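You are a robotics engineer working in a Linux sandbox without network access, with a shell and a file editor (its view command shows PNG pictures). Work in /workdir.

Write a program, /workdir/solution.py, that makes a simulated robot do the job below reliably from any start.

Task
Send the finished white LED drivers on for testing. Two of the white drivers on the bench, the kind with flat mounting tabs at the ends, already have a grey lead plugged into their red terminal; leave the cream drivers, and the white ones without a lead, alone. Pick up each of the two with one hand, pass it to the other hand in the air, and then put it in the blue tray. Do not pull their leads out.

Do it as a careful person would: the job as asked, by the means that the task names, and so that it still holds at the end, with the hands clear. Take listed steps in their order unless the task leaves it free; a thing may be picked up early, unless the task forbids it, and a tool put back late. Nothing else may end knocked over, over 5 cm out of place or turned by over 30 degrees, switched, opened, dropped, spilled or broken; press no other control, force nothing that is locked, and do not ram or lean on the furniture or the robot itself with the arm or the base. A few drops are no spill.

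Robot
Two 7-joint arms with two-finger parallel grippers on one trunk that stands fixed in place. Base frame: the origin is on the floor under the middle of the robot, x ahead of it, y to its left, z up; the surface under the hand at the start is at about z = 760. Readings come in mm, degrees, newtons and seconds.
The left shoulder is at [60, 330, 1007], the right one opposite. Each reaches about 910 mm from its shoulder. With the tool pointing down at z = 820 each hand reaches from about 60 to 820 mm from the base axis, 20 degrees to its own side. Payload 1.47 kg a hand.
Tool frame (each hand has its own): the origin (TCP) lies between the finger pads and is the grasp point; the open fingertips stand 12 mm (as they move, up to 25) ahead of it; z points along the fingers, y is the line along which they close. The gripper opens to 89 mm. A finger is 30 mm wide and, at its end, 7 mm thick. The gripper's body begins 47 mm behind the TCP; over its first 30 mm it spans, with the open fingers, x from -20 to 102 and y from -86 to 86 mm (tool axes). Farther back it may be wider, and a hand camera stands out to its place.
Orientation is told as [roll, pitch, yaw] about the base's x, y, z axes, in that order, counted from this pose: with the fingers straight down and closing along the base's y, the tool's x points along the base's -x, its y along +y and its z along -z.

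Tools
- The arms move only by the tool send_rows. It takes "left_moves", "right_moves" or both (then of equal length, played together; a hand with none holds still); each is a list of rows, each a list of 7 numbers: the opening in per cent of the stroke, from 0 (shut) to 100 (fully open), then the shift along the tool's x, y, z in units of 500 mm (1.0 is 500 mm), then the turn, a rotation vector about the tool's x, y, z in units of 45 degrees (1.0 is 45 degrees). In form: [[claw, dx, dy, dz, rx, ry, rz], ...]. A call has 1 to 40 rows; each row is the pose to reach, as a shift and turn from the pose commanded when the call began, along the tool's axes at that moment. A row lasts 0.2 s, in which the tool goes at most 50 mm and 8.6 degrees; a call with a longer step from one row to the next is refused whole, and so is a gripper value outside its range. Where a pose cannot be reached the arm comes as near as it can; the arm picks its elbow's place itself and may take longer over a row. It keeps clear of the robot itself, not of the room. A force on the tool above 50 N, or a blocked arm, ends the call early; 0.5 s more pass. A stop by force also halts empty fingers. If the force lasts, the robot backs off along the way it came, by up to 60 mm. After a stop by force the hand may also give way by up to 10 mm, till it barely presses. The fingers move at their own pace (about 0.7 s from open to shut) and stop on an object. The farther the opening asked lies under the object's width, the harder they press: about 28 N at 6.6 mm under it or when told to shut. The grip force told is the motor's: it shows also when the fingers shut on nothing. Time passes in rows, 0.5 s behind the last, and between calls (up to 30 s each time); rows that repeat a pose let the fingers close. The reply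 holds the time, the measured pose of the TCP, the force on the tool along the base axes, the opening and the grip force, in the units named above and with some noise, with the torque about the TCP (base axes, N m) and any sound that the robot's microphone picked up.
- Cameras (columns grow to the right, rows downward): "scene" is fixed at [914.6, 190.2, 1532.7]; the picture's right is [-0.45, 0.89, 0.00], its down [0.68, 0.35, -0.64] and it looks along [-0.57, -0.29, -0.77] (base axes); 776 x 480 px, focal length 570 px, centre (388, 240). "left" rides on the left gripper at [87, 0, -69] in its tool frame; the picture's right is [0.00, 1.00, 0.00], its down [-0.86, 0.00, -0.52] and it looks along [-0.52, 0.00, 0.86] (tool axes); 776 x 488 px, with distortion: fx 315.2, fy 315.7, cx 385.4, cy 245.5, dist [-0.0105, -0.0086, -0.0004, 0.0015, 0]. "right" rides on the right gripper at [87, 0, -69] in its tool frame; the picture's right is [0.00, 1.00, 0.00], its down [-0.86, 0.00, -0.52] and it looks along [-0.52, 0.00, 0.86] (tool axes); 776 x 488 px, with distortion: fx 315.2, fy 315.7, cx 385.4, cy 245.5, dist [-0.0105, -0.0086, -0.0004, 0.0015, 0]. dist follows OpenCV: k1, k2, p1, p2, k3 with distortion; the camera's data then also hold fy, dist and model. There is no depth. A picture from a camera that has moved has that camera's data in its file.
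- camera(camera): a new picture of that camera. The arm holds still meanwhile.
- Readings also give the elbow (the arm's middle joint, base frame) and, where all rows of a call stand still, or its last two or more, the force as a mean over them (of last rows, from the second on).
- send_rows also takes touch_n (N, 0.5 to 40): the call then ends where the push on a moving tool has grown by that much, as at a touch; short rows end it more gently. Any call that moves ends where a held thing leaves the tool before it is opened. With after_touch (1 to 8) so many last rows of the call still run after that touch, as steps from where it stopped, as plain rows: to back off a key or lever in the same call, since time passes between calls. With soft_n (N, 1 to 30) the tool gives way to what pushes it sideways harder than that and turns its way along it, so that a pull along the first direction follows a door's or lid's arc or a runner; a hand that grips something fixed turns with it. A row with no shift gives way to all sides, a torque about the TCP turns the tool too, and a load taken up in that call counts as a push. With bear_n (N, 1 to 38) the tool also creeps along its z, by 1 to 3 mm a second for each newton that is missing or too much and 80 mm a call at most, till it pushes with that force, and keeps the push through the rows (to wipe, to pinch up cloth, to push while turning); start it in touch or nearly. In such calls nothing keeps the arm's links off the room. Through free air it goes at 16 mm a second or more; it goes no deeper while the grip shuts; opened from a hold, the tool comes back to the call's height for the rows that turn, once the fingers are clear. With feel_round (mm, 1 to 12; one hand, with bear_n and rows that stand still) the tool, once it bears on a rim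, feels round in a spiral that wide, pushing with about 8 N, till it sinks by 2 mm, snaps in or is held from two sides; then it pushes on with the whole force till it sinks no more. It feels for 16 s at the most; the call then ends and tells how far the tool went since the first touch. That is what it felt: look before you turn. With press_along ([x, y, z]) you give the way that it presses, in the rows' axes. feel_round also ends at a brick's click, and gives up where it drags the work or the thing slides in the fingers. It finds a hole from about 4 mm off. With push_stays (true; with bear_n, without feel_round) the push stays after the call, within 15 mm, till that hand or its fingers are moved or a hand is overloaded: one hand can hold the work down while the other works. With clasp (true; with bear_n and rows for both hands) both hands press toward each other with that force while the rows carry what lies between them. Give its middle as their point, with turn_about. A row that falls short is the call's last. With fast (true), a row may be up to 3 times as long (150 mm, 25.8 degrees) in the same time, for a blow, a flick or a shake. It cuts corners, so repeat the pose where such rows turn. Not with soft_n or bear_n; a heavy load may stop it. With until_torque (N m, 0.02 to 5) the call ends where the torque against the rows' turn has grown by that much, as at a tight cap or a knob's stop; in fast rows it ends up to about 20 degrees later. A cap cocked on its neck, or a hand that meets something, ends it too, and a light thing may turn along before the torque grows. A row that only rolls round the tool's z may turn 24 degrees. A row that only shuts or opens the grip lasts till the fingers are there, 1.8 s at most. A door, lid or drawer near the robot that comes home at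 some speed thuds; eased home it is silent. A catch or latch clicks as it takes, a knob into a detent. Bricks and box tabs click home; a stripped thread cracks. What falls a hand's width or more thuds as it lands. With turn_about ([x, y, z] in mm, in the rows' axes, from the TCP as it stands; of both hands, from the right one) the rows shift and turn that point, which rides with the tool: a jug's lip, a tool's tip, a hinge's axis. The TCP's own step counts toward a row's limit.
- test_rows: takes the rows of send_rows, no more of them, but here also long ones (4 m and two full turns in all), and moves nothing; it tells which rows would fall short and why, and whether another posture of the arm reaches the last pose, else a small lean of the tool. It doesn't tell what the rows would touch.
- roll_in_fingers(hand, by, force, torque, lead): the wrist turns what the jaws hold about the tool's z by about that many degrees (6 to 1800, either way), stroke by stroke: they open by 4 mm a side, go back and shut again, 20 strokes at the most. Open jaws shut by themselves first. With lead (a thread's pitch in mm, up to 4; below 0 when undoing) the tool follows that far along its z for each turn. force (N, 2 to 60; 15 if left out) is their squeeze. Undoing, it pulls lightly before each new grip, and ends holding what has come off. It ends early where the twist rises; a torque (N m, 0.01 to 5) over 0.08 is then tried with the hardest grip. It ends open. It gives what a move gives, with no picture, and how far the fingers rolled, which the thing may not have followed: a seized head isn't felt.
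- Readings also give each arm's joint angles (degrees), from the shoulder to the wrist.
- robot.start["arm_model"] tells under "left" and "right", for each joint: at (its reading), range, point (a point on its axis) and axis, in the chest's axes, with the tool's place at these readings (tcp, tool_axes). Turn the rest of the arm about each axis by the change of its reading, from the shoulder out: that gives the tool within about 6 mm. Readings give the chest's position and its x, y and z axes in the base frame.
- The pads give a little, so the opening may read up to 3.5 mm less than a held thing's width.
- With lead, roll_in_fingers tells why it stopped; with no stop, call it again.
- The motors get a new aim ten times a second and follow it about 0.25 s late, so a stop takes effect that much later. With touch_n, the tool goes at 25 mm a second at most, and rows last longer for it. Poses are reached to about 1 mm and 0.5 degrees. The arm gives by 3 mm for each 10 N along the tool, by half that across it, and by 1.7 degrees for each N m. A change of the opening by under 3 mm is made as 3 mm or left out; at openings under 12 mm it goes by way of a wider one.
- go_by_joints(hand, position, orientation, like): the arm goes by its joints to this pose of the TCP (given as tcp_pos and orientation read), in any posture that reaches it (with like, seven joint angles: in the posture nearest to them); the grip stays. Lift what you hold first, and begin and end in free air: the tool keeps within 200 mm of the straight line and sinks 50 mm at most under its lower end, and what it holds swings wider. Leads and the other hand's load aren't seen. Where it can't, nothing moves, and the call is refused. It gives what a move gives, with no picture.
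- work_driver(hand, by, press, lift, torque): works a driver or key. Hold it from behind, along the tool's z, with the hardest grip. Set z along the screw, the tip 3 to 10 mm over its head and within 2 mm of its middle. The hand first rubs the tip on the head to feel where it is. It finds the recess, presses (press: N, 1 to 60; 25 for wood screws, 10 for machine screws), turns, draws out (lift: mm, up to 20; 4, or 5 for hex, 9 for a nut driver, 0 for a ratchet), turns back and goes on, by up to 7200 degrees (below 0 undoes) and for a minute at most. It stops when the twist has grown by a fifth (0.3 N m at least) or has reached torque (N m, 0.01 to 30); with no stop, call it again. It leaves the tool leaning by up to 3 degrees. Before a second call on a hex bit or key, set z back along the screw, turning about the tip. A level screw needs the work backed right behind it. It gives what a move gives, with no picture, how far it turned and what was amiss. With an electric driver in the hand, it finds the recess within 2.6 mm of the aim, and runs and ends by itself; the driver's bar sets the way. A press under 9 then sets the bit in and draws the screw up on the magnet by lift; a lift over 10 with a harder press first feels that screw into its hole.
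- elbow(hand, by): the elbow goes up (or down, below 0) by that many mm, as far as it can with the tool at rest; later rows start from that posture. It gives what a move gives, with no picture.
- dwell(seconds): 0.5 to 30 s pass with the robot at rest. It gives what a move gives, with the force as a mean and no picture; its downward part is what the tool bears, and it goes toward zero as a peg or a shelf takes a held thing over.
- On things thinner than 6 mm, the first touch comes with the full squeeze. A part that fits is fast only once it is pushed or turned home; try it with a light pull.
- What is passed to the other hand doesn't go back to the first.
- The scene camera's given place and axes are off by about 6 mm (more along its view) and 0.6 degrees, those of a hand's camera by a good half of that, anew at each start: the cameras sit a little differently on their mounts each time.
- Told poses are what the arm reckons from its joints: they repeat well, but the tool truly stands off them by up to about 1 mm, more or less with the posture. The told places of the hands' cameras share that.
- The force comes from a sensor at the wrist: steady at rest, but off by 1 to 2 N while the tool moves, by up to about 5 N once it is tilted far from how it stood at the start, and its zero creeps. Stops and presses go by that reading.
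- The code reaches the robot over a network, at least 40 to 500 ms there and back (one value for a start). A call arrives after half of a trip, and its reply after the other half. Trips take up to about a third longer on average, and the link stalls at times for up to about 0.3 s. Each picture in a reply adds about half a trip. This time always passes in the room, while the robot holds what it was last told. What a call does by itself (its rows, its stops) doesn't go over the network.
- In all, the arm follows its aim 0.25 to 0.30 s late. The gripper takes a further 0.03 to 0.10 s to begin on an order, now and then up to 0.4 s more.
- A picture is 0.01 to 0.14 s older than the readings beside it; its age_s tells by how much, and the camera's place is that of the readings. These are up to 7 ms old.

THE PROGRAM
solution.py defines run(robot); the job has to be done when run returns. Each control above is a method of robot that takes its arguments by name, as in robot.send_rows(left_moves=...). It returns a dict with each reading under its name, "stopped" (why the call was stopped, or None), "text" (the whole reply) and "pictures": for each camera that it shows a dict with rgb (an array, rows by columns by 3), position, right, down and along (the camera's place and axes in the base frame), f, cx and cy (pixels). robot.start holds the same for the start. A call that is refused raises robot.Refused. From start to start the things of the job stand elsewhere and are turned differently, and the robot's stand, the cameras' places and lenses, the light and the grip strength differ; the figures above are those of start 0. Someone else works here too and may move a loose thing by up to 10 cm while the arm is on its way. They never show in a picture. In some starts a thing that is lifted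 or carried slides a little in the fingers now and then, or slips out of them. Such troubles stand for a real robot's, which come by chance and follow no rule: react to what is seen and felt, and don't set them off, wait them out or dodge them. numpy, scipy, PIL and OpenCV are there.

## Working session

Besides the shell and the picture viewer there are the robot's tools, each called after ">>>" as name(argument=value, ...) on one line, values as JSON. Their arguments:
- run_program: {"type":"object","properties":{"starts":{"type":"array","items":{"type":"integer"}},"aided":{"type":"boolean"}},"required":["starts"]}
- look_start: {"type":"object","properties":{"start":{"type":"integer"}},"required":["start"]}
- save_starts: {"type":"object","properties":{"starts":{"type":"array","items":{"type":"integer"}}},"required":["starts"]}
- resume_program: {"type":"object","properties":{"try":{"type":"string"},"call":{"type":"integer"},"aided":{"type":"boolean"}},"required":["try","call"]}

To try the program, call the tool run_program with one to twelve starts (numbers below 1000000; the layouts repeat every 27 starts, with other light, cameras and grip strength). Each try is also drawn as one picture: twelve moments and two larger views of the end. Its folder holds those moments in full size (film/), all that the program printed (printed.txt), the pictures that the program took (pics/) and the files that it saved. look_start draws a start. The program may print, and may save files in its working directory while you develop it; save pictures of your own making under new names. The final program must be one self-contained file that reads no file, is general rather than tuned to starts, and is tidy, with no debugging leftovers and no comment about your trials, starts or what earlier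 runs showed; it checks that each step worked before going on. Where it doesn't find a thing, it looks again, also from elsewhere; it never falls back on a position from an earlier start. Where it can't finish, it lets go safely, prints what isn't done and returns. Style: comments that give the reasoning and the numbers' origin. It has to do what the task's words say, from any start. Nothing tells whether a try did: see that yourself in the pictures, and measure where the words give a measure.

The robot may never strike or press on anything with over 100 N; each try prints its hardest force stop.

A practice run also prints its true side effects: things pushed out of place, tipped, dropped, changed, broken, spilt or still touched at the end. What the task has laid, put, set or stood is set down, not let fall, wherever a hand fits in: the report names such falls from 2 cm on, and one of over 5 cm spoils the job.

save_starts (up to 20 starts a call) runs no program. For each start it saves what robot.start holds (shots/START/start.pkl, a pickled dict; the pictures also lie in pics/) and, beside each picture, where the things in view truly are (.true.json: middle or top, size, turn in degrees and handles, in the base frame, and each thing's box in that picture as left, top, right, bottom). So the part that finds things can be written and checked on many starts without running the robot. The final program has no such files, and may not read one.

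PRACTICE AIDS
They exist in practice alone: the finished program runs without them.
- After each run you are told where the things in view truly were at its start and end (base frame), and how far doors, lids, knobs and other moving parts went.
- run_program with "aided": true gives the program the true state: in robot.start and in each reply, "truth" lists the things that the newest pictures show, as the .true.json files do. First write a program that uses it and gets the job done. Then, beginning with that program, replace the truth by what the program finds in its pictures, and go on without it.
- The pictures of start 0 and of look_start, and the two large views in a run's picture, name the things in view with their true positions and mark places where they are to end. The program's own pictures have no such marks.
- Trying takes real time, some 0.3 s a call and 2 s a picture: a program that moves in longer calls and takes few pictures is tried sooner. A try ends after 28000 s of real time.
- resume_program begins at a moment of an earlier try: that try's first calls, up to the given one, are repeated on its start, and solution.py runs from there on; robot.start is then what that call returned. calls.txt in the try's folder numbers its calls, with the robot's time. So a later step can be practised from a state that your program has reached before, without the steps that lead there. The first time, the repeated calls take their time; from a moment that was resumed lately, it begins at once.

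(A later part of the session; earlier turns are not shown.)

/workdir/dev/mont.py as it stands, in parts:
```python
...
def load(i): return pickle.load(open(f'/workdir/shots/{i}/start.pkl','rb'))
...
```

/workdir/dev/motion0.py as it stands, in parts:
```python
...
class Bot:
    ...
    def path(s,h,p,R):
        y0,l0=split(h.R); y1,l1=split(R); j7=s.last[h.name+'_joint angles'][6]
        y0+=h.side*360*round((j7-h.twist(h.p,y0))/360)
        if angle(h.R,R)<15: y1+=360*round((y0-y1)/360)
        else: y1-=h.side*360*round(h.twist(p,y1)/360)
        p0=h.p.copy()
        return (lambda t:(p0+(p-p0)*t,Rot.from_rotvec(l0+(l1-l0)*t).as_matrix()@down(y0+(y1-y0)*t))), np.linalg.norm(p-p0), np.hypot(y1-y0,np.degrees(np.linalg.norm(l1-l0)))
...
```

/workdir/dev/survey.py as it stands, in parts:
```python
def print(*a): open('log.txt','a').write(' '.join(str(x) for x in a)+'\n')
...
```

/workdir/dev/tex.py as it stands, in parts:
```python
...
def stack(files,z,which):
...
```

View /workdir/dev/t.jpg

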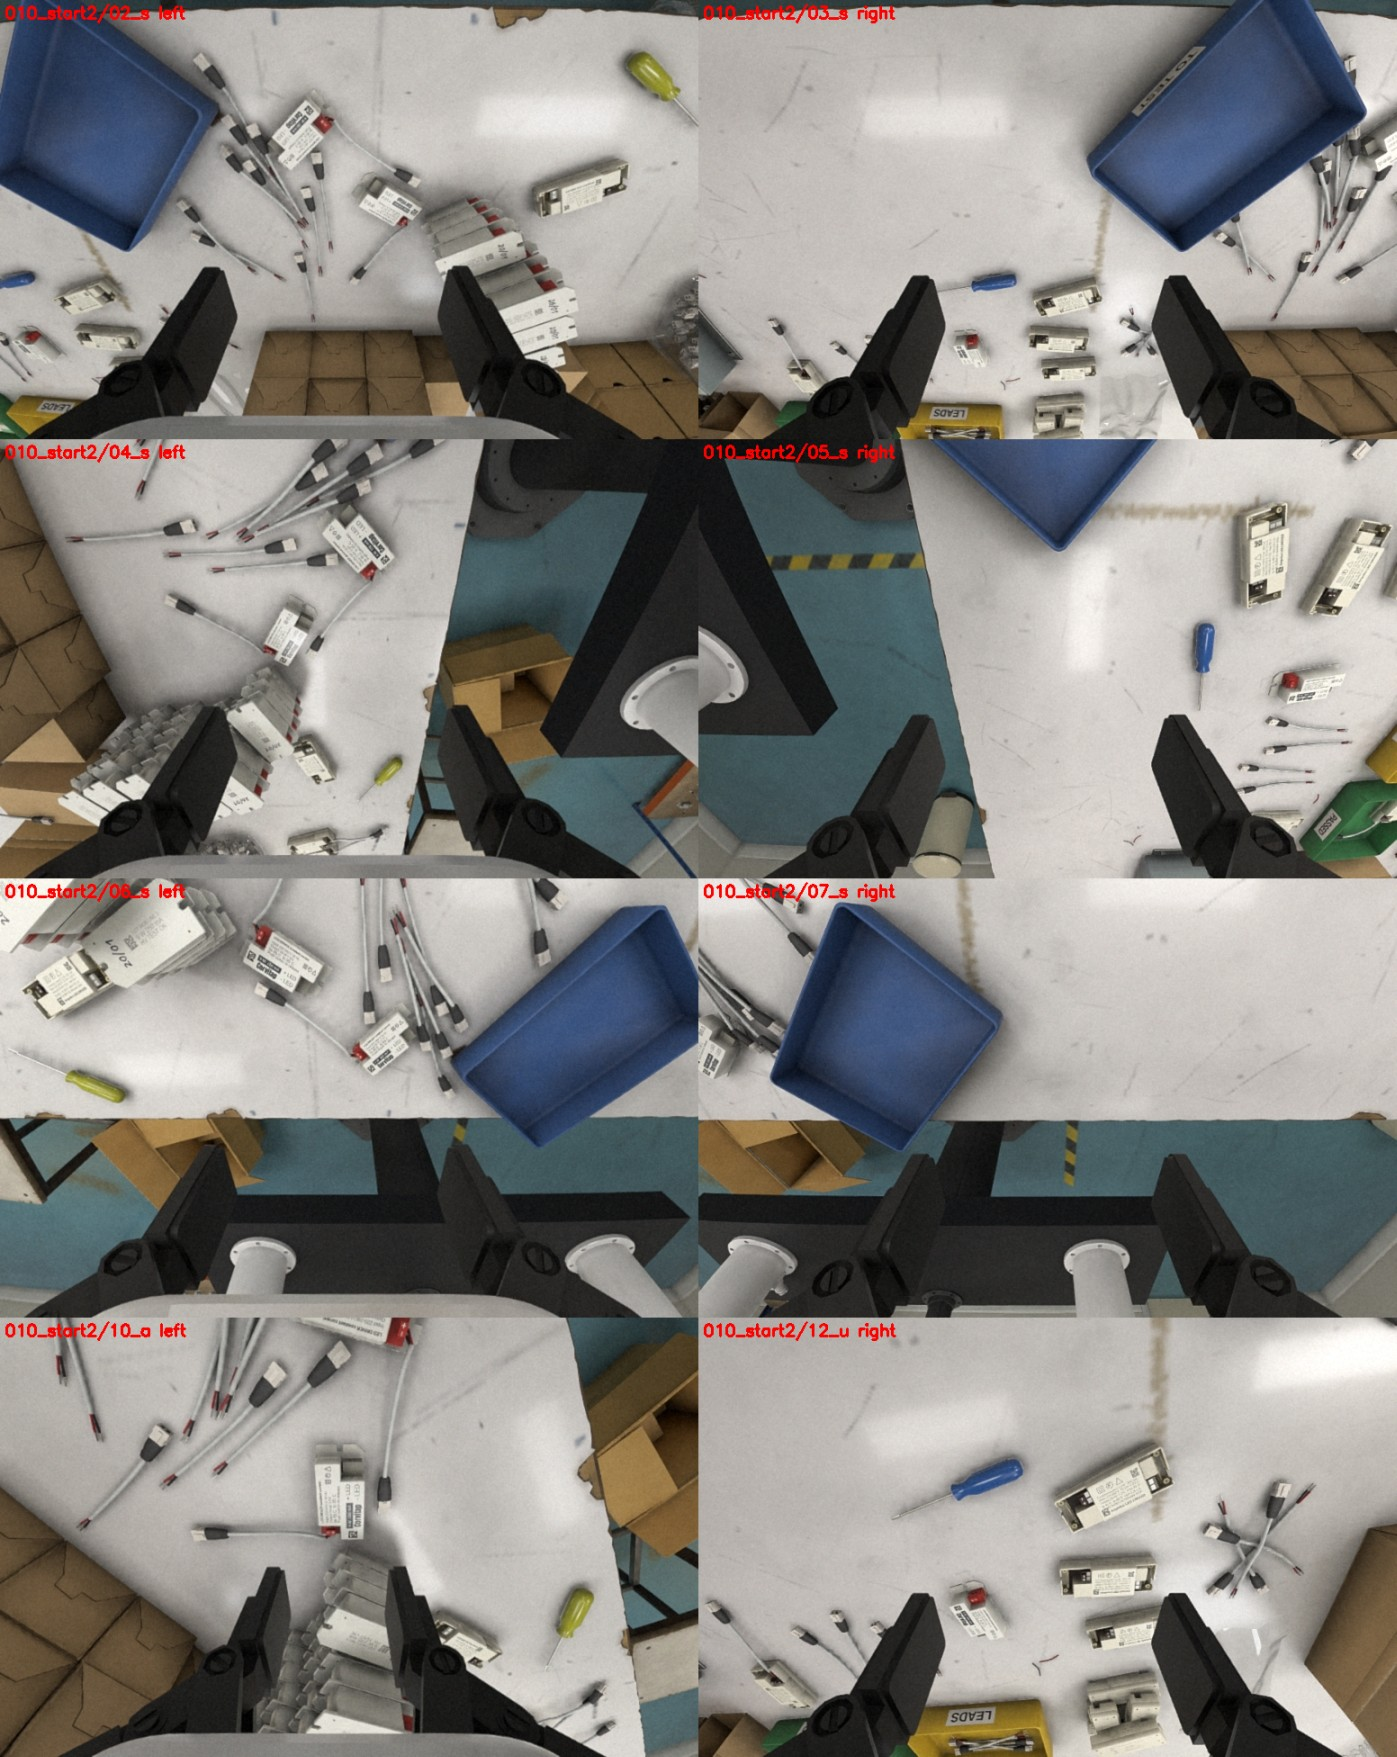

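```bash
mkdir -p /workdir/src; cd /workdir; cat > src/a_geo.py <<'E'
import itertools

import cv2
import numpy as np
from scipy.optimize import least_squares, minimize
from scipy.spatial.transform import Rotation

BENCH = 760.0  # height of the bench top, from the robot's description

# ------------------------------------------------------------------ geometry
# Poses are 4 x 4 matrices in the base frame; lengths are mm and angles degrees.


def rigid(shift=(0, 0, 0), turn=(0, 0, 0)):
    """The pose with this origin and this rotation vector."""
    pose = np.eye(4)
    pose[:3, :3] = Rotation.from_rotvec(turn, degrees=True).as_matrix()
    pose[:3, 3] = shift
    return pose


def frame(x, z, origin=(0, 0, 0)):
    """The pose with these x and z axes and this origin."""
    pose = np.eye(4)
    pose[:3] = np.column_stack([x, np.cross(z, x), z, origin])
    return pose


def level(x, y, z, heading=0.0):
    """The pose at x, y, z whose z axis points up and whose x axis has this heading."""
    return rigid((x, y, z), (0, 0, heading))


def inverse(pose):
    return np.linalg.inv(pose)


def apply(pose, points):
    return np.asarray(points, float) @ pose[:3, :3].T + pose[:3, 3]


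def turn_of(pose):
    return Rotation.from_matrix(pose[:3, :3]).as_rotvec(degrees=True)


def heading_of(pose):
    return np.degrees(np.arctan2(pose[1, 0], pose[0, 0]))


def apart(a, b):
    """The distance and the angle between two poses."""
    step = inverse(a) @ b
    return np.linalg.norm(step[:3, 3]), np.linalg.norm(turn_of(step))


def box(xs, ys, zs):
    """The corners of a box."""
    return np.array(list(itertools.product(xs, ys, zs)), float)


def grid(half_x, half_y, step):
    """Points of the plane z = 0, laid out as a picture: columns along x, rows along y."""
    nx, ny = round(half_x / step), round(half_y / step)
    x, y = np.meshgrid(np.arange(-nx, nx + 1) * step, np.arange(-ny, ny + 1) * step)
    return np.dstack([x, y, 0 * x]).astype(float)


def blur(image, sigma):
    return cv2.GaussianBlur(image, (0, 0), sigma)


E
cat > src/b_view.py <<'E'
# ------------------------------------------------------------------ cameras


class View:
    """A picture from a hand's camera, with the geometry that maps the room into it."""

    def __init__(self, picture, camera):
        self.camera = camera
        self.rgb = np.asarray(picture["rgb"], np.float32)
        # On a log scale a contrast does not depend on the light; the 10 tames grain in the dark.
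        self.tone = np.log(blur(self.rgb.mean(axis=2), 0.6) + 10)
        self.told = np.eye(4)
        self.told[:3] = np.column_stack([picture[k] for k in ("right", "down", "along", "position")])
        self.focal = np.array([picture["f"], picture.get("fy", picture["f"])], float)
        self.centre = np.array([picture["cx"], picture["cy"]], float)
        self.lens = picture.get("dist", [0] * 5)

    @property
    def pose(self):
        return self.told @ self.camera.mount

    def pixels(self, points):
        """Where points of the room fall in the picture; far outside it for those not in sight."""
        seen = apply(inverse(self.pose), points)
        depth = np.maximum(seen[..., 2], 1e-3)
        x, y = seen[..., 0] / depth, seen[..., 1] / depth
        r2 = x * x + y * y
        k1, k2, p1, p2, k3 = self.lens
        radial = 1 + r2 * (k1 + r2 * (k2 + r2 * k3))
        bent = np.stack([x * radial + 2 * p1 * x * y + p2 * (r2 + 2 * x * x),
                         y * radial + 2 * p2 * x * y + p1 * (r2 + 2 * y * y)], axis=-1)
        # The lens polynomial folds back beyond the picture's corners, which lie at r2 = 2.2.
        return np.where(r2[..., None] < 3, bent * self.focal + self.centre, -1e3).astype(np.float32)

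    def sees(self, points):
        at = self.pixels(points)
        return ((at >= 1) & (at <= np.array(self.tone.shape[::-1]) - 2)).all(axis=-1)

    def sample(self, image, points):
        """The values of an image of this view at a grid of points of the room."""
        return cv2.remap(image, self.pixels(points), None, cv2.INTER_LINEAR, borderMode=cv2.BORDER_REPLICATE)

    def ground(self, height, step):
        """A grid on the level plane at this height, over the part that this view shows well."""
        eye, along = self.pose[:3, 3], self.pose[:3, 2]
        rise = eye[2] - height
        middle = eye + 0.35 * rise * along  # the fingers hide most of what lies farther out
        return apply(level(middle[0], middle[1], height), grid(1.2 * rise, 1.2 * rise, step))


class Camera:
    """A hand's camera, which works out how it sits on its mount.

    Its told place is off by up to 8 mm at the bench, twice the room that the open jaws have
    beside a driver. Marks seen from several poses of the hand show the error: the lines of
    sight to one mark meet only once the mount is right.
    """

    def __init__(self):
        self.mount = np.eye(4)
        self.pairs = []  # (told pose, lines of sight) of the same marks in two views

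    def calibrate(self, views):
        marks = [self._marks(view) for view in views]
        for a, b in itertools.combinations(marks, 2):
            self._match(a, b)
        if sum(len(rays) for (_, rays), _ in self.pairs) < 12:
            return
        spread = np.array([3.0, 3.0, 3.0, 0.3, 0.3, 0.3])  # of the mount, from the robot's description

        def misfit(error):
            miss, height = self._cross(rigid(error[:3], error[3:]))
            # With the tool upright the mount's height shows only in how high the marks come out.
            return np.concatenate([miss / 0.3, error / spread, [(lowest(height) - BENCH) / 0.5]])

        error = np.zeros(6)
        for scale in (10.0, 1.5):  # lenient at first, then hard on false matches
            error = least_squares(misfit, error, loss="cauchy", f_scale=scale, x_scale=spread).x
        self.mount = rigid(error[:3], error[3:])
E
cat > dev/cal_t.py <<'E'
import sys,pickle,glob,time
exec(open('/workdir/src/a_geo.py').read()); exec(open('/workdir/src/b_view.py').read())
def marks(view):
    g=view.ground(BENCH+5,1.0); top=view.sample(view.tone,g)
    im=np.clip(128+(top-blur(top,12))*250,0,255).astype(np.uint8)
    mask=cv2.erode(view.sees(g).astype(np.uint8),np.ones((11,11)))
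    sift=cv2.SIFT_create(2500,contrastThreshold=0.02)
    ks=sift.detect(im,mask); ks=list({k.pt:k for k in ks if k.size<12}.values())
    for k in ks: k.angle=0
    ks,ds=sift.compute(im,ks)
    P=g[0,0]+np.array([(*k.pt,0) for k in ks])
    rays=apply(inverse(view.pose),P)
    return view.told,rays/np.linalg.norm(rays,axis=1)[:,None],P,ds
def match(a,b):
    near=(np.linalg.norm(a[2][:,None,:2]-b[2][None,:,:2],axis=2)<35).astype(np.uint8)
    m=cv2.BFMatcher().knnMatch(a[3],b[3],2,near)
    ij=np.array([(x[0].queryIdx,x[0].trainIdx) for x in m if len(x)==2 and x[0].distance<.65*x[1].distance and x[0].distance<250]).reshape(-1,2).astype(int)
    return (a[0],a[1][ij[:,0]]),(b[0],b[1][ij[:,1]])
def cross(pairs,mount):
    M,H=[],[]
    for (ta,ra),(tb,rb) in pairs:
        A,B=ta@mount,tb@mount; u=ra@A[:3,:3].T; v=rb@B[:3,:3].T; n=np.cross(u,v); d=B[:3,3]-A[:3,3]
        e=np.cross(d,u); e/=np.linalg.norm(e,axis=1)[:,None]
        M.append((e*v).sum(1)*315); s=(np.cross(d,v)*n).sum(1)/(n*n).sum(1); H.append(A[2,3]+s*u[:,2])
    return np.concatenate(M),np.concatenate(H)
for st in (1,2,3,4,5,6,8,9):
  for h,ids in (('left',(0,2,4,6)),('right',(1,3,5,7))):
    t=time.time(); cam=Camera(); vs=[View(pickle.load(open(f'runs/010_start{st}/{i:02d}_s.pkl','rb'))['pictures'][h],cam) for i in ids]
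    ms=[marks(v) for v in vs]; pairs=[match(a,b) for a,b in itertools.combinations(ms,2)]
    sp=np.array([3,3,3,.3,.3,.3]); e=np.zeros(6)
    def f(e): return np.concatenate([cross(pairs,rigid(e[:3],e[3:]))[0]/.5,e/sp])
    for sc in (8,1.5): r=least_squares(f,e,loss='cauchy',f_scale=sc,x_scale=sp); e=r.x
    M,H=cross(pairs,rigid(e[:3],e[3:])); ok=abs(M)<1
    cov=np.linalg.inv(r.jac.T@r.jac)
    print(st,h,[len(p[0][1]) for p in pairs],'inl',ok.mean().round(2),'med',np.median(abs(M)).round(2),e.round(2),'sd',np.sqrt(np.diag(cov)).round(2),'H',np.percentile(H[ok],[5,10,25,50]).round(1),round(time.time()-t,1))
E
python3 dev/cal_t.py
```

```text
1 left [152, 51, 51, 128, 95, 103] inl 0.85 med 0.32 [-1.94  4.6   1.67  0.21 -0.07  0.17] sd [0.14 2.23 3.67 0.04 0.03 0.03] H [758.7 759.4 762.1 772.3] 1.6
1 right [61, 27, 15, 34, 27, 6] inl 0.76 med 0.29 [0.02 2.96 1.22 0.02 0.38 0.23] sd [0.26 1.96 3.15 0.04 0.06 0.09] H [766.3 767.5 768.9 769.9] 1.3
2 left [170, 56, 68, 120, 94, 122] inl 0.83 med 0.3 [ 4.59 -1.48  0.2  -0.13  0.11 -0.02] sd [0.14 1.62 2.67 0.04 0.03 0.03] H [753.1 754.  758.2 772.3] 2.2
2 right [86, 54, 14, 64, 20, 32] inl 0.76 med 0.38 [-1.23 -1.04 -0.75 -0.19  0.25 -0.02] sd [0.23 1.63 2.71 0.04 0.05 0.08] H [755.7 756.8 758.3 760.7] 1.7
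3 left [213, 76, 68, 102, 96, 104] inl 0.81 med 0.33 [-2.06 -0.17  0.07  0.01  0.04 -0.02] sd [0.13 1.57 2.56 0.04 0.03 0.04] H [763.9 764.7 768.2 774.4] 1.6
3 right [35, 21, 9, 42, 20, 17] inl 0.75 med 0.33 [ 1.13  3.07  1.46 -0.14 -0.09 -0.08] sd [0.28 2.03 3.31 0.04 0.04 0.07] H [763.1 763.5 764.1 776.4] 1.4
4 left [214, 56, 65, 99, 100, 100] inl 0.88 med 0.29 [-2.39 -1.8  -0.7  -0.05  0.2   0.09] sd [0.1  1.72 2.78 0.03 0.02 0.03] H [761.2 761.9 763.7 770.8] 1.7
4 right [96, 42, 32, 65, 46, 31] inl 0.76 med 0.36 [ 2.03 -0.87 -0.23 -0.    0.63 -0.63] sd [0.17 1.61 2.61 0.04 0.03 0.06] H [750.6 751.7 752.7 754. ] 1.5
5 left [127, 46, 34, 105, 88, 103] inl 0.81 med 0.39 [ 1.52 -0.85 -1.21  0.24 -0.24 -0.36] sd [0.12 1.71 2.8  0.03 0.02 0.04] H [756.5 757.3 761.2 766.7] 1.6
5 right [94, 54, 27, 72, 36, 36] inl 0.67 med 0.45 [ 0.75  0.58  0.39 -0.    0.24 -0.51] sd [0.18 1.62 2.61 0.04 0.03 0.06] H [756.7 758.  759.2 760.2] 1.6
6 left [209, 77, 73, 126, 102, 91] inl 0.87 med 0.27 [-0.38  0.26  0.24 -0.03 -0.28 -0.2 ] sd [0.11 1.57 2.58 0.03 0.02 0.03] H [758.3 758.7 762.2 769.9] 2.2
6 right [72, 18, 16, 35, 44, 15] inl 0.72 med 0.37 [ 1.19 -2.97 -1.1   0.09  0.01  0.15] sd [0.23 2.04 3.1  0.03 0.03 0.07] H [748.3 752.7 755.6 760. ] 1.4
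8 left [189, 87, 75, 104, 105, 101] inl 0.87 med 0.28 [ 2.97 -0.02 -0.2  -0.03 -0.19  0.32] sd [0.12 1.57 2.57 0.03 0.02 0.03] H [759.2 759.7 763.3 773.3] 1.9
8 right [117, 25, 18, 52, 51, 32] inl 0.82 med 0.3 [ 6.09 -0.68 -0.46  0.21  0.1  -0.29] sd [0.16 1.65 2.64 0.02 0.02 0.05] H [755.5 757.3 758.9 762.5] 1.6
9 left [228, 67, 60, 112, 100, 107] inl 0.86 med 0.3 [ 3.95  1.73  0.69  0.14  0.26 -0.19] sd [0.13 1.7  2.76 0.04 0.03 0.03] H [758.  758.5 761.2 768.3] 1.5
9 right [93, 38, 13, 62, 44, 20] inl 0.75 med 0.27 [ 1.96 -0.39 -0.42  0.07 -0.09  0.01] sd [0.27 1.6  2.6  0.03 0.05 0.08] H [757.8 758.9 759.6 761.7] 1.5
```

```bash
cd /workdir; python3 - <<'E'
s=open('src/b_view.py').read()
s=s[:s.index('class Camera:')]+'''class Camera:
    """A hand's camera, which works out how it sits on its mount.

    Its told place is off by up to 8 mm at the bench, twice the room that the open jaws have
    beside a driver. Marks seen from several poses of the hand show that error: the lines of
    sight to one mark meet only once the mount is right.
    """

    SPREAD = np.array([3.0, 3.0, 3.0, 0.3, 0.3, 0.3])  # of the mount, from the robot's description

    def __init__(self):
        self.mount = np.eye(4)
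        self.pairs = []  # told poses of two views, and the lines of sight to the marks in both

    def calibrate(self, views):
        """Refines the mount from views taken with the tool upright. Tells whether that worked."""
        marks = [self._marks(view) for view in views]
        for (a, spots_a, looks_a), (b, spots_b, looks_b) in itertools.combinations(marks, 2):
            # A mark 20 mm over the bench moves by up to 35 mm from one top view to another.
            near = np.linalg.norm(spots_a[:, None] - spots_b[None], axis=2) < 35
            if not near.any():
                continue
            best = cv2.BFMatcher().knnMatch(looks_a, looks_b, 2, near.astype(np.uint8))
            sure = [m[0] for m in best if len(m) == 2 and m[0].distance < min(250, 0.65 * m[1].distance)]
            if sure:
                self.pairs.append((a.told, apply(inverse(a.pose), spots_a[[m.queryIdx for m in sure]]),
                                   b.told, apply(inverse(b.pose), spots_b[[m.trainIdx for m in sure]])))
        if sum(len(pair[1]) for pair in self.pairs) < 40:
            return False

        def misfit(error):  # marks are found to about half a pixel
            return np.concatenate([self._cross(rigid(error[:3], error[3:]))[0] / 0.5, error / self.SPREAD])

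        error = np.zeros(6)
        for scale in (8.0, 1.5):  # lenient at first, then hard on false matches
            error = least_squares(misfit, error, loss="cauchy", f_scale=scale, x_scale=self.SPREAD).x
        self.mount = rigid(error[:3], error[3:])

        # Upright views cannot tell how high the camera sits. The bench can: its own marks are
        # the lowest height at which many marks come out together.
        miss, heights = self._cross(self.mount)
        levels = BENCH + np.arange(-15, 15, 0.25)
        crowd = np.exp(-(heights[abs(miss) < 1] - levels[:, None]) ** 2 / 2).sum(axis=1)
        too_high = levels[np.argmax(crowd > 0.6 * crowd.max())] + 0.5 - BENCH
        self.mount[:3, 3] -= too_high * views[-1].told[2, :3]
        return True

    @staticmethod
    def _marks(view):
        """SIFT marks of the top view: there a mark looks the same from every side."""
        ground = view.ground(BENCH + 5, 1.0)
        top = view.sample(view.tone, ground)
        top = np.clip(128 + 250 * (top - blur(top, 12)), 0, 255).astype(np.uint8)
        sift = cv2.SIFT_create(2500, contrastThreshold=0.02)
        found = sift.detect(top, cv2.erode(view.sees(ground).astype(np.uint8), np.ones((11, 11))))
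        found = {mark.pt: mark for mark in found if mark.size < 12}
        for mark in found.values():
            mark.angle = 0
        found, looks = sift.compute(top, list(found.values()))
        return view, ground[0, 0] + np.reshape([(*mark.pt, 0) for mark in found], (-1, 3)), looks

    def _cross(self, mount):
        """By how many pixels the paired lines of sight miss each other, and at what height."""
        miss, heights = [], []
        for told_a, rays_a, told_b, rays_b in self.pairs:
            a, b = told_a @ mount, told_b @ mount
            u, v, base = unit(rays_a @ a[:3, :3].T), unit(rays_b @ b[:3, :3].T), b[:3, 3] - a[:3, 3]
            across = np.cross(u, v)
            miss.append(315 * (unit(np.cross(base, u)) * v).sum(axis=1))  # focal length 315 px
            reach = (np.cross(base, v) * across).sum(axis=1) / ((across ** 2).sum(axis=1) + 1e-12)
            heights.append(a[2, 3] + reach * u[:, 2])
        return np.concatenate(miss), np.concatenate(heights)


'''
open('src/b_view.py','w').write(s)
s=open('src/a_geo.py').read()
s=s.replace('''def turn_of(pose):''','''def unit(vectors):
    return vectors / (np.linalg.norm(vectors, axis=-1, keepdims=True) + 1e-12)


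def turn_of(pose):''')
open('src/a_geo.py','w').write(s)
E
cat > src/c_face.py <<'E'
# ------------------------------------------------------------------ the drivers
# A driver's own frame lies in the middle of its housing: x points to the end with the red
# terminal, z out of the printed top, and the lead runs off along -y. All its sizes here were
# measured in rectified close-ups.


def contrast(tone, step, fine):
    """The edges and ink of a rectified picture, capped so that no strong edge outvotes the rest."""
    return np.tanh((blur(tone, fine / step) - blur(tone, 3 * fine / step)) / 0.07)


def standard(values):
    """Centred and of length 1, so that the dot product of two is their correlation."""
    return unit(values - values.mean())


class Face:
    """A flat face of a driver, drawn from its outline and its blocks of print."""

    HALF = 48  # half the side of the square that it is drawn on
    DOT = 0.25  # mm to a pixel of the drawing

    def __init__(self, place, height, outline, ink):
        self.place = place  # in the driver's frame, z out of the face
        self.height = height  # over the bench when this face is up
        self.outline = np.array(outline, float)
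        shade = np.full(grid(self.HALF, self.HALF, self.DOT).shape[:2], 0.7, np.float32)
        inside = np.zeros(shade.shape, np.uint8)
        self._fill(shade, outline, 1.0)  # white plastic, brighter than the shade round it
        self._fill(inside, outline, 1)
        for x0, x1, y0, y1, grey in ink:
            self._fill(shade, [(x0, y0), (x1, y0), (x1, y1), (x0, y1)], grey)
        self.tone = np.log(blur(shade, 0.6 / self.DOT))
        self.area = cv2.dilate(inside, np.ones((17, 17))).astype(np.float32)  # with a rim of 2 mm

    def _fill(self, image, corners, value):
        cv2.fillPoly(image, [np.round((np.array(corners) + self.HALF) / self.DOT).astype(np.int32)], value)

    def _drawn(self, points, step, fine):
        """The contrast that the face should show at a grid of its points, and where that counts."""
        at = ((points[..., :2] + self.HALF) / self.DOT).astype(np.float32)
        tone, area = (cv2.remap(image, at, None, cv2.INTER_LINEAR, borderMode=cv2.BORDER_REPLICATE)
                      for image in (self.tone, self.area))
        return contrast(tone, step, fine), area > 0.5

    def search(self, view, height, most=4):
        """Rough poses of this face lying level at a height: the best matches over all headings."""
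        step, fine = 2.0, 1.6
        ground = view.ground(height, step)
        top = contrast(view.sample(view.tone, ground), step, fine) * view.sees(ground)
        headings = np.arange(0, 360, 6)  # half a step moves a driver's end by one pixel
        scores = []
        for heading in headings:
            wanted, area = self._drawn(apply(level(0, 0, 0, -heading), grid(self.HALF, self.HALF, step)), step, fine)
            wanted[area], wanted[~area] = standard(wanted[area]), 0
            energy = cv2.filter2D(top * top, -1, area.astype(np.float32))
            # The added term keeps the grain of a bare surface from scoring.
            scores.append(cv2.filter2D(top, -1, wanted) / np.sqrt(energy + 0.03 * area.sum()))
        best, which = np.max(scores, axis=0), np.argmax(scores, axis=0)
        rows, columns = np.nonzero((best == cv2.dilate(best, np.ones((15, 15)))) & (best > 0.3))
        order = np.argsort(-best[rows, columns])[:most]
        return [level(*ground[r, c], headings[which[r, c]]) for r, c in zip(rows[order], columns[order])]

    def fit(self, pose, views, stages=(1.6, 0.9)):
        """Aligns the face with the views, by Gauss-Newton steps from a rough pose.

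        Returns the pose, and the correlation between drawing and picture in each view.
        """
        probes = [rigid(move[:3], move[3:]) for move in 0.4 * np.eye(6)]
        for fine in stages:
            step = 0.8 * fine
            points = grid(*(abs(self.outline).max(axis=0) + 7), step)
            wanted, area = self._drawn(points, step, fine)
            wanted = np.tile(standard(wanted[area]), len(views))

            def seen(at):
                return np.concatenate([standard(contrast(view.sample(view.tone, apply(at, points)), step, fine)[area])
                                       for view in views])

            for _ in range(12):
                now = seen(pose)
                slopes = np.column_stack([(seen(pose @ probe) - now) / 0.4 for probe in probes])
                move = np.linalg.solve(slopes.T @ slopes + 1e-4 * np.eye(6), slopes.T @ (wanted - now))
                pose = pose @ rigid(move[:3], move[3:])
                if abs(move).max() < 0.05:
                    break
        return pose, (seen(pose) * wanted).reshape(len(views), -1).sum(axis=1)


# Ink is given as x from, x to, y from, y to, and brightness with white as 1.
LABEL = Face(
    rigid((0, 0, 10.5)), 21.0,
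    [(-30.2, -17.5), (18, -17.5), (18, 0), (30.2, 0), (30.2, 17.5), (-18, 17.5), (-18, 0), (-30.2, 0)],
    [(-1.4, 20.3, 4.3, 9.1, 0.52), (0.2, 18.8, 10.4, 15.3, 0.65), (22.5, 28.7, 5.9, 12.8, 0.55),  # rating, maker, code
     (-15.7, -6.8, 10.2, 13.7, 0.82), (-15.8, -7.6, 3.9, 7.1, 0.82), (-28.8, -15.8, -10.6, -6.5, 0.8),  # signs
     (-14.7, 15.3, -2.6, -0.4, 0.85), (-8.3, 15.3, -11.6, -3.4, 0.89), (-18, 15.4, -15.5, -13.5, 0.76)])  # small print
PLATE = Face(
    rigid((0, 0, -10.5), (0, 180, 0)), 21.0,
    [(-40, 18.5), (-40, 2), (-34.5, 2), (-34.5, -2), (-40, -2), (-40, -11.5), (-34.5, -18.5),
     (40, -18.5), (40, -2), (34.5, -2), (34.5, 2), (40, 2), (40, 11.5), (34.5, 18.5)],
    [(-24, -18, -9, 10, 0.77), (-12, -5.4, -2.6, 4.6, 0.73), (-3, 20, -4, 5.5, 0.91)])  # date, code, lot
E
cat > dev/face_t.py <<'E'
import sys,pickle,glob,time
for f in ('a_geo','b_view','c_face'): exec(open(f'/workdir/src/{f}.py').read())
def truth(r): return [t for t in r['truth'] if t['name']=='wired flanged led driver']
def err(pose,ts):
    t=min(ts,key=lambda t:np.linalg.norm(t['centre']-pose[:3,3])); T=level(*t['centre'][:2],t['foot_top_z'][1],t['yaw']-90); d=inverse(T)@pose
    return np.round(np.r_[d[:3,3],turn_of(d)],1)
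if __name__=='__main__':
 for st in (1,2,3,4,5,6,8,9):
    t0=time.time(); cam=Camera(); rs=[pickle.load(open(f,'rb')) for f in sorted(glob.glob(f'runs/010_start{st}/*.pkl'))]
    vs=[View(rs[i]['pictures']['left'],cam) for i in (0,2,4,6)]; cam.calibrate(vs); ts=truth(rs[6]); t1=time.time()
    if st<3:
      for v in vs:
        for face in (LABEL,PLATE):
            o=[]
            for p in face.search(v,781):
                q,s=face.fit(p,[v]); e=err(q,ts); o.append((round(float(s[0]),2),'T' if np.linalg.norm(e[:3])<8 else int(q[2,3])))
            print('   ',face is LABEL,o)
    t2=time.time()
    for k,t in enumerate(sorted(ts,key=lambda t:t['centre'][1])):
        p=level(*t['centre'][:2],781,t['yaw']-90)
        q,s=LABEL.fit(p,vs[1:]); hv=[View(rs[i+2*k]['pictures']['left'],cam) for i in (8,9)]
        q1,s1=LABEL.fit(p,hv[:1]); q2,s2=LABEL.fit(p,hv[1:])
        print(st,k,err(q,ts),s.round(2),err(q1,ts),s1.round(2),err(q2,ts),s2.round(2))
    if st<3: print(round(t1-t0,1),round(t2-t1,1),round(time.time()-t2,1))
E
python3 dev/face_t.py
```

```text
    True [(0.89, 'T'), (0.86, 'T'), (0.29, 869), (0.35, 828)]
    False [(0.19, 755), (0.21, 810), (0.39, 700), (0.46, 819)]
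    True [(0.85, 796), (0.89, 'T'), (0.32, 860), (0.35, 825)]
    False [(0.22, 816), (0.23, 830), (0.48, 807), (0.43, 773)]
    True [(0.92, 'T'), (0.92, 'T'), (0.19, 817), (0.33, 824)]
    False [(0.46, 817), (0.38, 786), (0.48, 796), (0.45, 819)]
    True [(0.9, 'T'), (0.62, 769), (0.29, 853), (0.31, 732)]
    False [(0.35, 806), (0.34, 799), (0.4, 835), (0.33, 764)]
1 0 [1.5 1.2 0.5 1.6 1.  0.1] [0.9  0.92 0.9 ] [ 2.   1.1 -1.1  1.4 -2.6  0.2] [0.92] [ 1.6  0.9  0.7  3.2 -0.6  0.4] [0.86]
1 1 [-0.3  1.1 -0.2  0.2 -0.6  0.3] [0.89 0.92 0.7 ] [ 0.9  1.2 -3.3  1.1 -2.9  0.5] [0.91] [0.1 1.3 0.1 1.2 0.6 0.3] [0.85]
1.8 12.9 0.7
    True [(0.74, 782), (0.81, 772), (0.3, 816), (0.35, 835)]
    False [(0.26, 831), (0.3, 803), (0.45, 847), (0.39, 848)]
    True [(0.64, 798), (0.91, 763), (0.3, 826), (0.29, 704)]
    False [(0.29, 813), (0.19, 797), (0.42, 773), (0.44, 840)]
    True [(0.89, 768), (0.28, 864), (0.39, 823), (0.39, 791)]
    False [(0.39, 803), (0.32, 813), (0.34, 799), (0.33, 800)]
    True [(0.89, 758), (0.91, 757), (0.23, 697), (0.33, 666)]
    False [(0.43, 811), (0.35, 815), (0.36, 828), (0.35, 830)]
2 0 [ 1.9  1.9 11.1 23.8  0.7 -0. ] [0.33 0.34 0.1 ] [ 28.8   1.9 -48.3  -3.7   7.8   8.2] [0.06] [ -1.2   3.2   3.5  25.5 -15.2  13.6] [0.17]
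2 1 [ 9.  -1.4 -9.8 -5.8 19.8  4.9] [-0.    0.32  0.23] [ 27.7   1.1 -42.9  -5.8  15.2   6.4] [0.12] [ 5.3  2.1 -0.2 24.1  5.1  8.8] [0.11]
2.5 12.5 0.9
3 0 [ 2.3  0.8 -0.4  2.2 -0.8 -0.1] [0.91 0.92 0.84] [ 2.4  0.6 -1.9  0.6 -3.5  0.1] [0.91] [ 2.1  0.6 -0.3  2.9 -1.   0.4] [0.87]
3 1 [ 0.1  1.7 -0.5  1.  -0.1  0. ] [0.9  0.88 0.91] [ 1.   1.9 -2.5  1.1 -2.2  0.2] [0.91] [ 0.2  1.5 -0.1  1.5  0.8  0.2] [0.87]
4 0 [ 0.2 -1.5  0.3  2.6  0.5  0.2] [0.9  0.92 0.9 ] [ 1.2 -1.4 -2.5  1.3 -2.8  0.3] [0.91] [ 0.2 -1.6  0.2  3.9  0.4  0.5] [0.85]
4 1 [ 1.3 -0.6  0.5  0.7  0.3  0.1] [0.91 0.8  0.92] [ 3.6 -0.5 -4.6  1.6 -2.2  0.6] [0.9] [ 2.8 -0.5 -1.3  1.4  0.3  0.5] [0.86]
5 0 [-0.5 -1.   0.3  2.4  0.3  0.2] [0.9  0.92 0.88] [-0.3 -1.2 -0.1  1.9 -2.3  0.5] [0.92] [-0.2 -1.2  1.1  2.6 -0.8  0.4] [0.86]
5 1 [ 1.4 -1.1  0.2  0.3 -0.7  0.3] [0.89 0.86 0.91] [ 2.5 -1.  -1.8  1.1 -2.5  0.5] [0.91] [ 1.3 -0.6  1.2  1.2  0.6  0.3] [0.88]
6 0 [ 0.5 -0.3  0.3  1.3  0.5  0.3] [0.9  0.92 0.88] [ 2.  -0.1 -2.9  1.4 -2.9  0.5] [0.91] [ 0.8 -0.1  0.1  3.9  0.6  0.5] [0.84]
6 1 [0.2 0.3 0.  0.2 0.2 0.3] [0.92 0.91 0.93] [ 2.2  0.2 -4.5  1.  -2.   0.7] [0.9] [ 1.1  0.2 -0.9  1.8  1.1  0.6] [0.86]
8 0 [1.  1.6 0.3 1.9 1.3 0.2] [0.89 0.92 0.88] [ 1.8  1.6 -1.3  0.9 -2.3  0.2] [0.9] [0.8 1.5 1.  4.1 0.8 0.2] [0.85]
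8 1 [-1.2  0.6  0.4 -0.4 -0.2  0.1] [0.91 0.91 0.93] [-0.1  0.7 -1.7  1.3 -0.8  0.3] [0.92] [-1.7  1.   2.   1.8  2.5 -0.1] [0.83]
9 0 [ 0.6 -0.   0.2  0.8  1.2  0.4] [0.91 0.92 0.89] [ 1.5  0.4 -1.4  0.  -3.6  0.7] [0.91] [ 0.2  0.8  2.2  3.2 -0.1  0.7] [0.85]
9 1 [ 1.   0.5  0.2 -0.3 -0.9  0.7] [0.91 0.93 0.72] [ 1.   0.4 -2.   0.  -2.6  0.7] [0.92] [-0.5  0.6  1.9  0.6  0.9  0.5] [0.87]
```

```bash
cd /workdir; cat > dev/cal_t.py <<'E'
import sys; sys.path.insert(0,'dev')
from face_t import *
for st in (1,2,3,4,5,6,8,9):
  rs=[pickle.load(open(f,'rb')) for f in sorted(glob.glob(f'runs/010_start{st}/*.pkl'))]
  for h,ids in (('left',(0,2,4,6)),('right',(1,3,5,7))):
    cam=Camera(); vs=[View(rs[i]['pictures'][h],cam) for i in ids]; cam.calibrate(vs)
    m,H=cam._cross(cam.mount)
    print(st,h,np.round(cam.mount[:3,3],1),turn_of(cam.mount).round(2),len(m),(abs(m)<1).mean().round(2),np.histogram(H[abs(m)<1],np.arange(748,785,2))[0])
E
python3 dev/cal_t.py
```

```text
1 left [-1.9  5.2  0.6] [ 0.21 -0.07  0.17] 580 0.85 [  1   0   0   0   1  21  76  30  22  38  36   9  14   6   8  21 149  52]
1 right [ 0.  -1.3  8.3] [0.02 0.38 0.23] 170 0.76 [ 0  1  0  0  4 14 45  5  6  6  7  6  3  2  5  5  4  8]
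2 left [ 4.6 -8.6 12. ] [-0.13  0.11 -0.02] 630 0.83 [ 25  11  13   4  11  51 190  17   1   2   1   0   0   0   0   0   0   0]
2 right [-1.2  0.3 -2.9] [-0.19  0.25 -0.02] 270 0.76 [ 0  0  1  1  3 20 61 17  5  4  7  7  7 10 10  8 22  7]
3 left [-2.1 -2.4  3.7] [ 0.01  0.04 -0.02] 659 0.81 [  1   2   1   4   7  21  49  49  56  45  30  16   5   6  13  29 163  19]
3 right [1.1 1.4 4.2] [-0.14 -0.09 -0.08] 144 0.75 [ 0  0  0  1  0  7 27  5  5  5  0  3  3  4  8  9 24  4]
4 left [-2.4 -2.6  0.6] [-0.05  0.2   0.09] 634 0.88 [  0   0   1   1   2  40  86  37  33  48  46  19  13   6  11  35 137  35]
4 right [ 2.   3.3 -7.1] [-0.    0.63 -0.63] 312 0.76 [ 0  0  1  1  3 23 87 17 14  8  7 11 11  7 10  6 18  4]
5 left [ 1.5  0.8 -4. ] [ 0.24 -0.24 -0.36] 503 0.81 [ 1  1  2  2  0 22 43 22 37 42 29 12 11  8 13  9 99 34]
5 right [ 0.7  1.2 -0.7] [-0.    0.24 -0.51] 319 0.67 [ 0  0  1  1  9 27 79 11 13 10  9  6  4  5  8  7 13  4]
6 left [-0.4  1.2 -1.3] [-0.03 -0.28 -0.2 ] 678 0.87 [  0   0   1   2   3  18  91  28  41  52  40  17   9  13  20  37 171  24]
6 right [ 1.2  0.2 -6.2] [0.09 0.01 0.15] 200 0.72 [ 2  0  2  3  4 10 16 16 16 25  8  4  6  2  7  6  8  3]
8 left [ 3.   0.4 -0.8] [-0.03 -0.19  0.32] 661 0.87 [  2   1   0   4   2  22  83  29  29  55  41   8  11  10  18  29 187  39]
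8 right [ 6.1  0.4 -2.2] [ 0.21  0.1  -0.29] 295 0.82 [ 0  2  1  0  6 21 64 13 16 16 14 11 11  4 12  9 18  6]
9 left [ 3.9  2.8 -1. ] [ 0.14  0.26 -0.19] 674 0.86 [  1   0   0   1   4  25  91  32  41  45  45  20  11  15  17  18 145  53]
9 right [ 2.   0.1 -1.3] [ 0.07 -0.09  0.01] 270 0.75 [ 0  0  0  0  4 13 71 13  6  8 14  7  9  7  6  7 10 15]
```

```bash
cd /workdir; python3 - <<'E'
s=open('src/b_view.py').read()
a=s.index('        # Upright views cannot'); b=s.index('        self.mount[:3, 3] -= too_high')
s=s[:a]+'''        # Upright views cannot tell how high the camera sits, but the bench can: its stains and
        # scratches are the level on which the lowest third of the marks crowd.
        miss, heights = self._cross(self.mount)
        heights = np.sort(heights[(abs(miss) < 1) & (abs(heights - BENCH - 10) < 25)])
        low = heights[:len(heights) // 3]
        if len(low) < 8:
            return False
        too_high = low[np.argmax(np.exp(-(low - low[:, None]) ** 2 / 2).sum(axis=1))] - BENCH
'''+s[b:]
open('src/b_view.py','w').write(s)
E
cat > dev/lead_v.py <<'E'
import sys; sys.path.insert(0,'dev')
from face_t import *
rows=[]
for st in (2,3,6):
    rs=[pickle.load(open(f,'rb')) for f in sorted(glob.glob(f'runs/010_start{st}/*.pkl'))]
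    cam=Camera(); vs=[View(rs[i]['pictures']['left'],cam) for i in (0,2,4,6)]; cam.calibrate(vs); ts=sorted(truth(rs[6]),key=lambda t:t['centre'][1])
    cr=Camera(); vr=[View(rs[i]['pictures']['right'],cr) for i in (1,3,5,7)]; cr.calibrate(vr)
    row=[]
    def tile(v,q): return v.sample(v.rgb,apply(q@rigid((20,-55,-10)),grid(70,90,.7)))[::-1,:,::-1].astype(np.uint8)
    for k,t in enumerate(ts):
        q,s=LABEL.fit(level(*t['centre'][:2],781,t['yaw']-90),vs[1:]); print(st,err(q,ts),s.round(2))
        row+=[tile(vs[1],q),tile(vs[2],q),tile(View(rs[8+2*k]['pictures']['left'],cam),q)]
    for v in (vr[1],vr[2]):
        c=[LABEL.fit(p,[v]) for p in LABEL.search(v,781)]; c=[x for x in c if x[0][1,3]<-150]; q,s=max(c,key=lambda x:x[1][0]); print('unwired',q[:3,3].round(),s); row.append(tile(v,q))
    rows.append(np.hstack(row))
cv2.imwrite('dev/t.jpg',np.vstack(rows),[1,90])
E
python3 dev/lead_v.py
```

```text
2 [-0.4 -0.4 -1.3  2.5  0.5  0.3] [0.89 0.92 0.9 ]
2 [ 0.3 -0.6 -1.   0.5 -0.   0.3] [0.92 0.86 0.92]
unwired [ 690. -158.  807.] [0.352462]
unwired [ 416. -192.  858.] [0.3430599]
3 [ 2.3  0.8 -3.9  2.2 -0.8 -0.1] [0.91 0.92 0.84]
3 [ 0.1  1.7 -4.1  1.  -0.1  0. ] [0.9  0.88 0.91]
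unwired [ 790. -348.  787.] [0.7756761]
unwired [ 785. -340.  794.] [0.76649046]
6 [ 0.5 -0.3 -0.4  1.3  0.6  0.3] [0.9  0.92 0.88]
6 [ 0.2  0.3 -0.7  0.1  0.1  0.3] [0.92 0.91 0.93]
unwired [ 647. -357.  867.] [0.29555887]
unwired [ 382. -200.  852.] [0.41989997]
```

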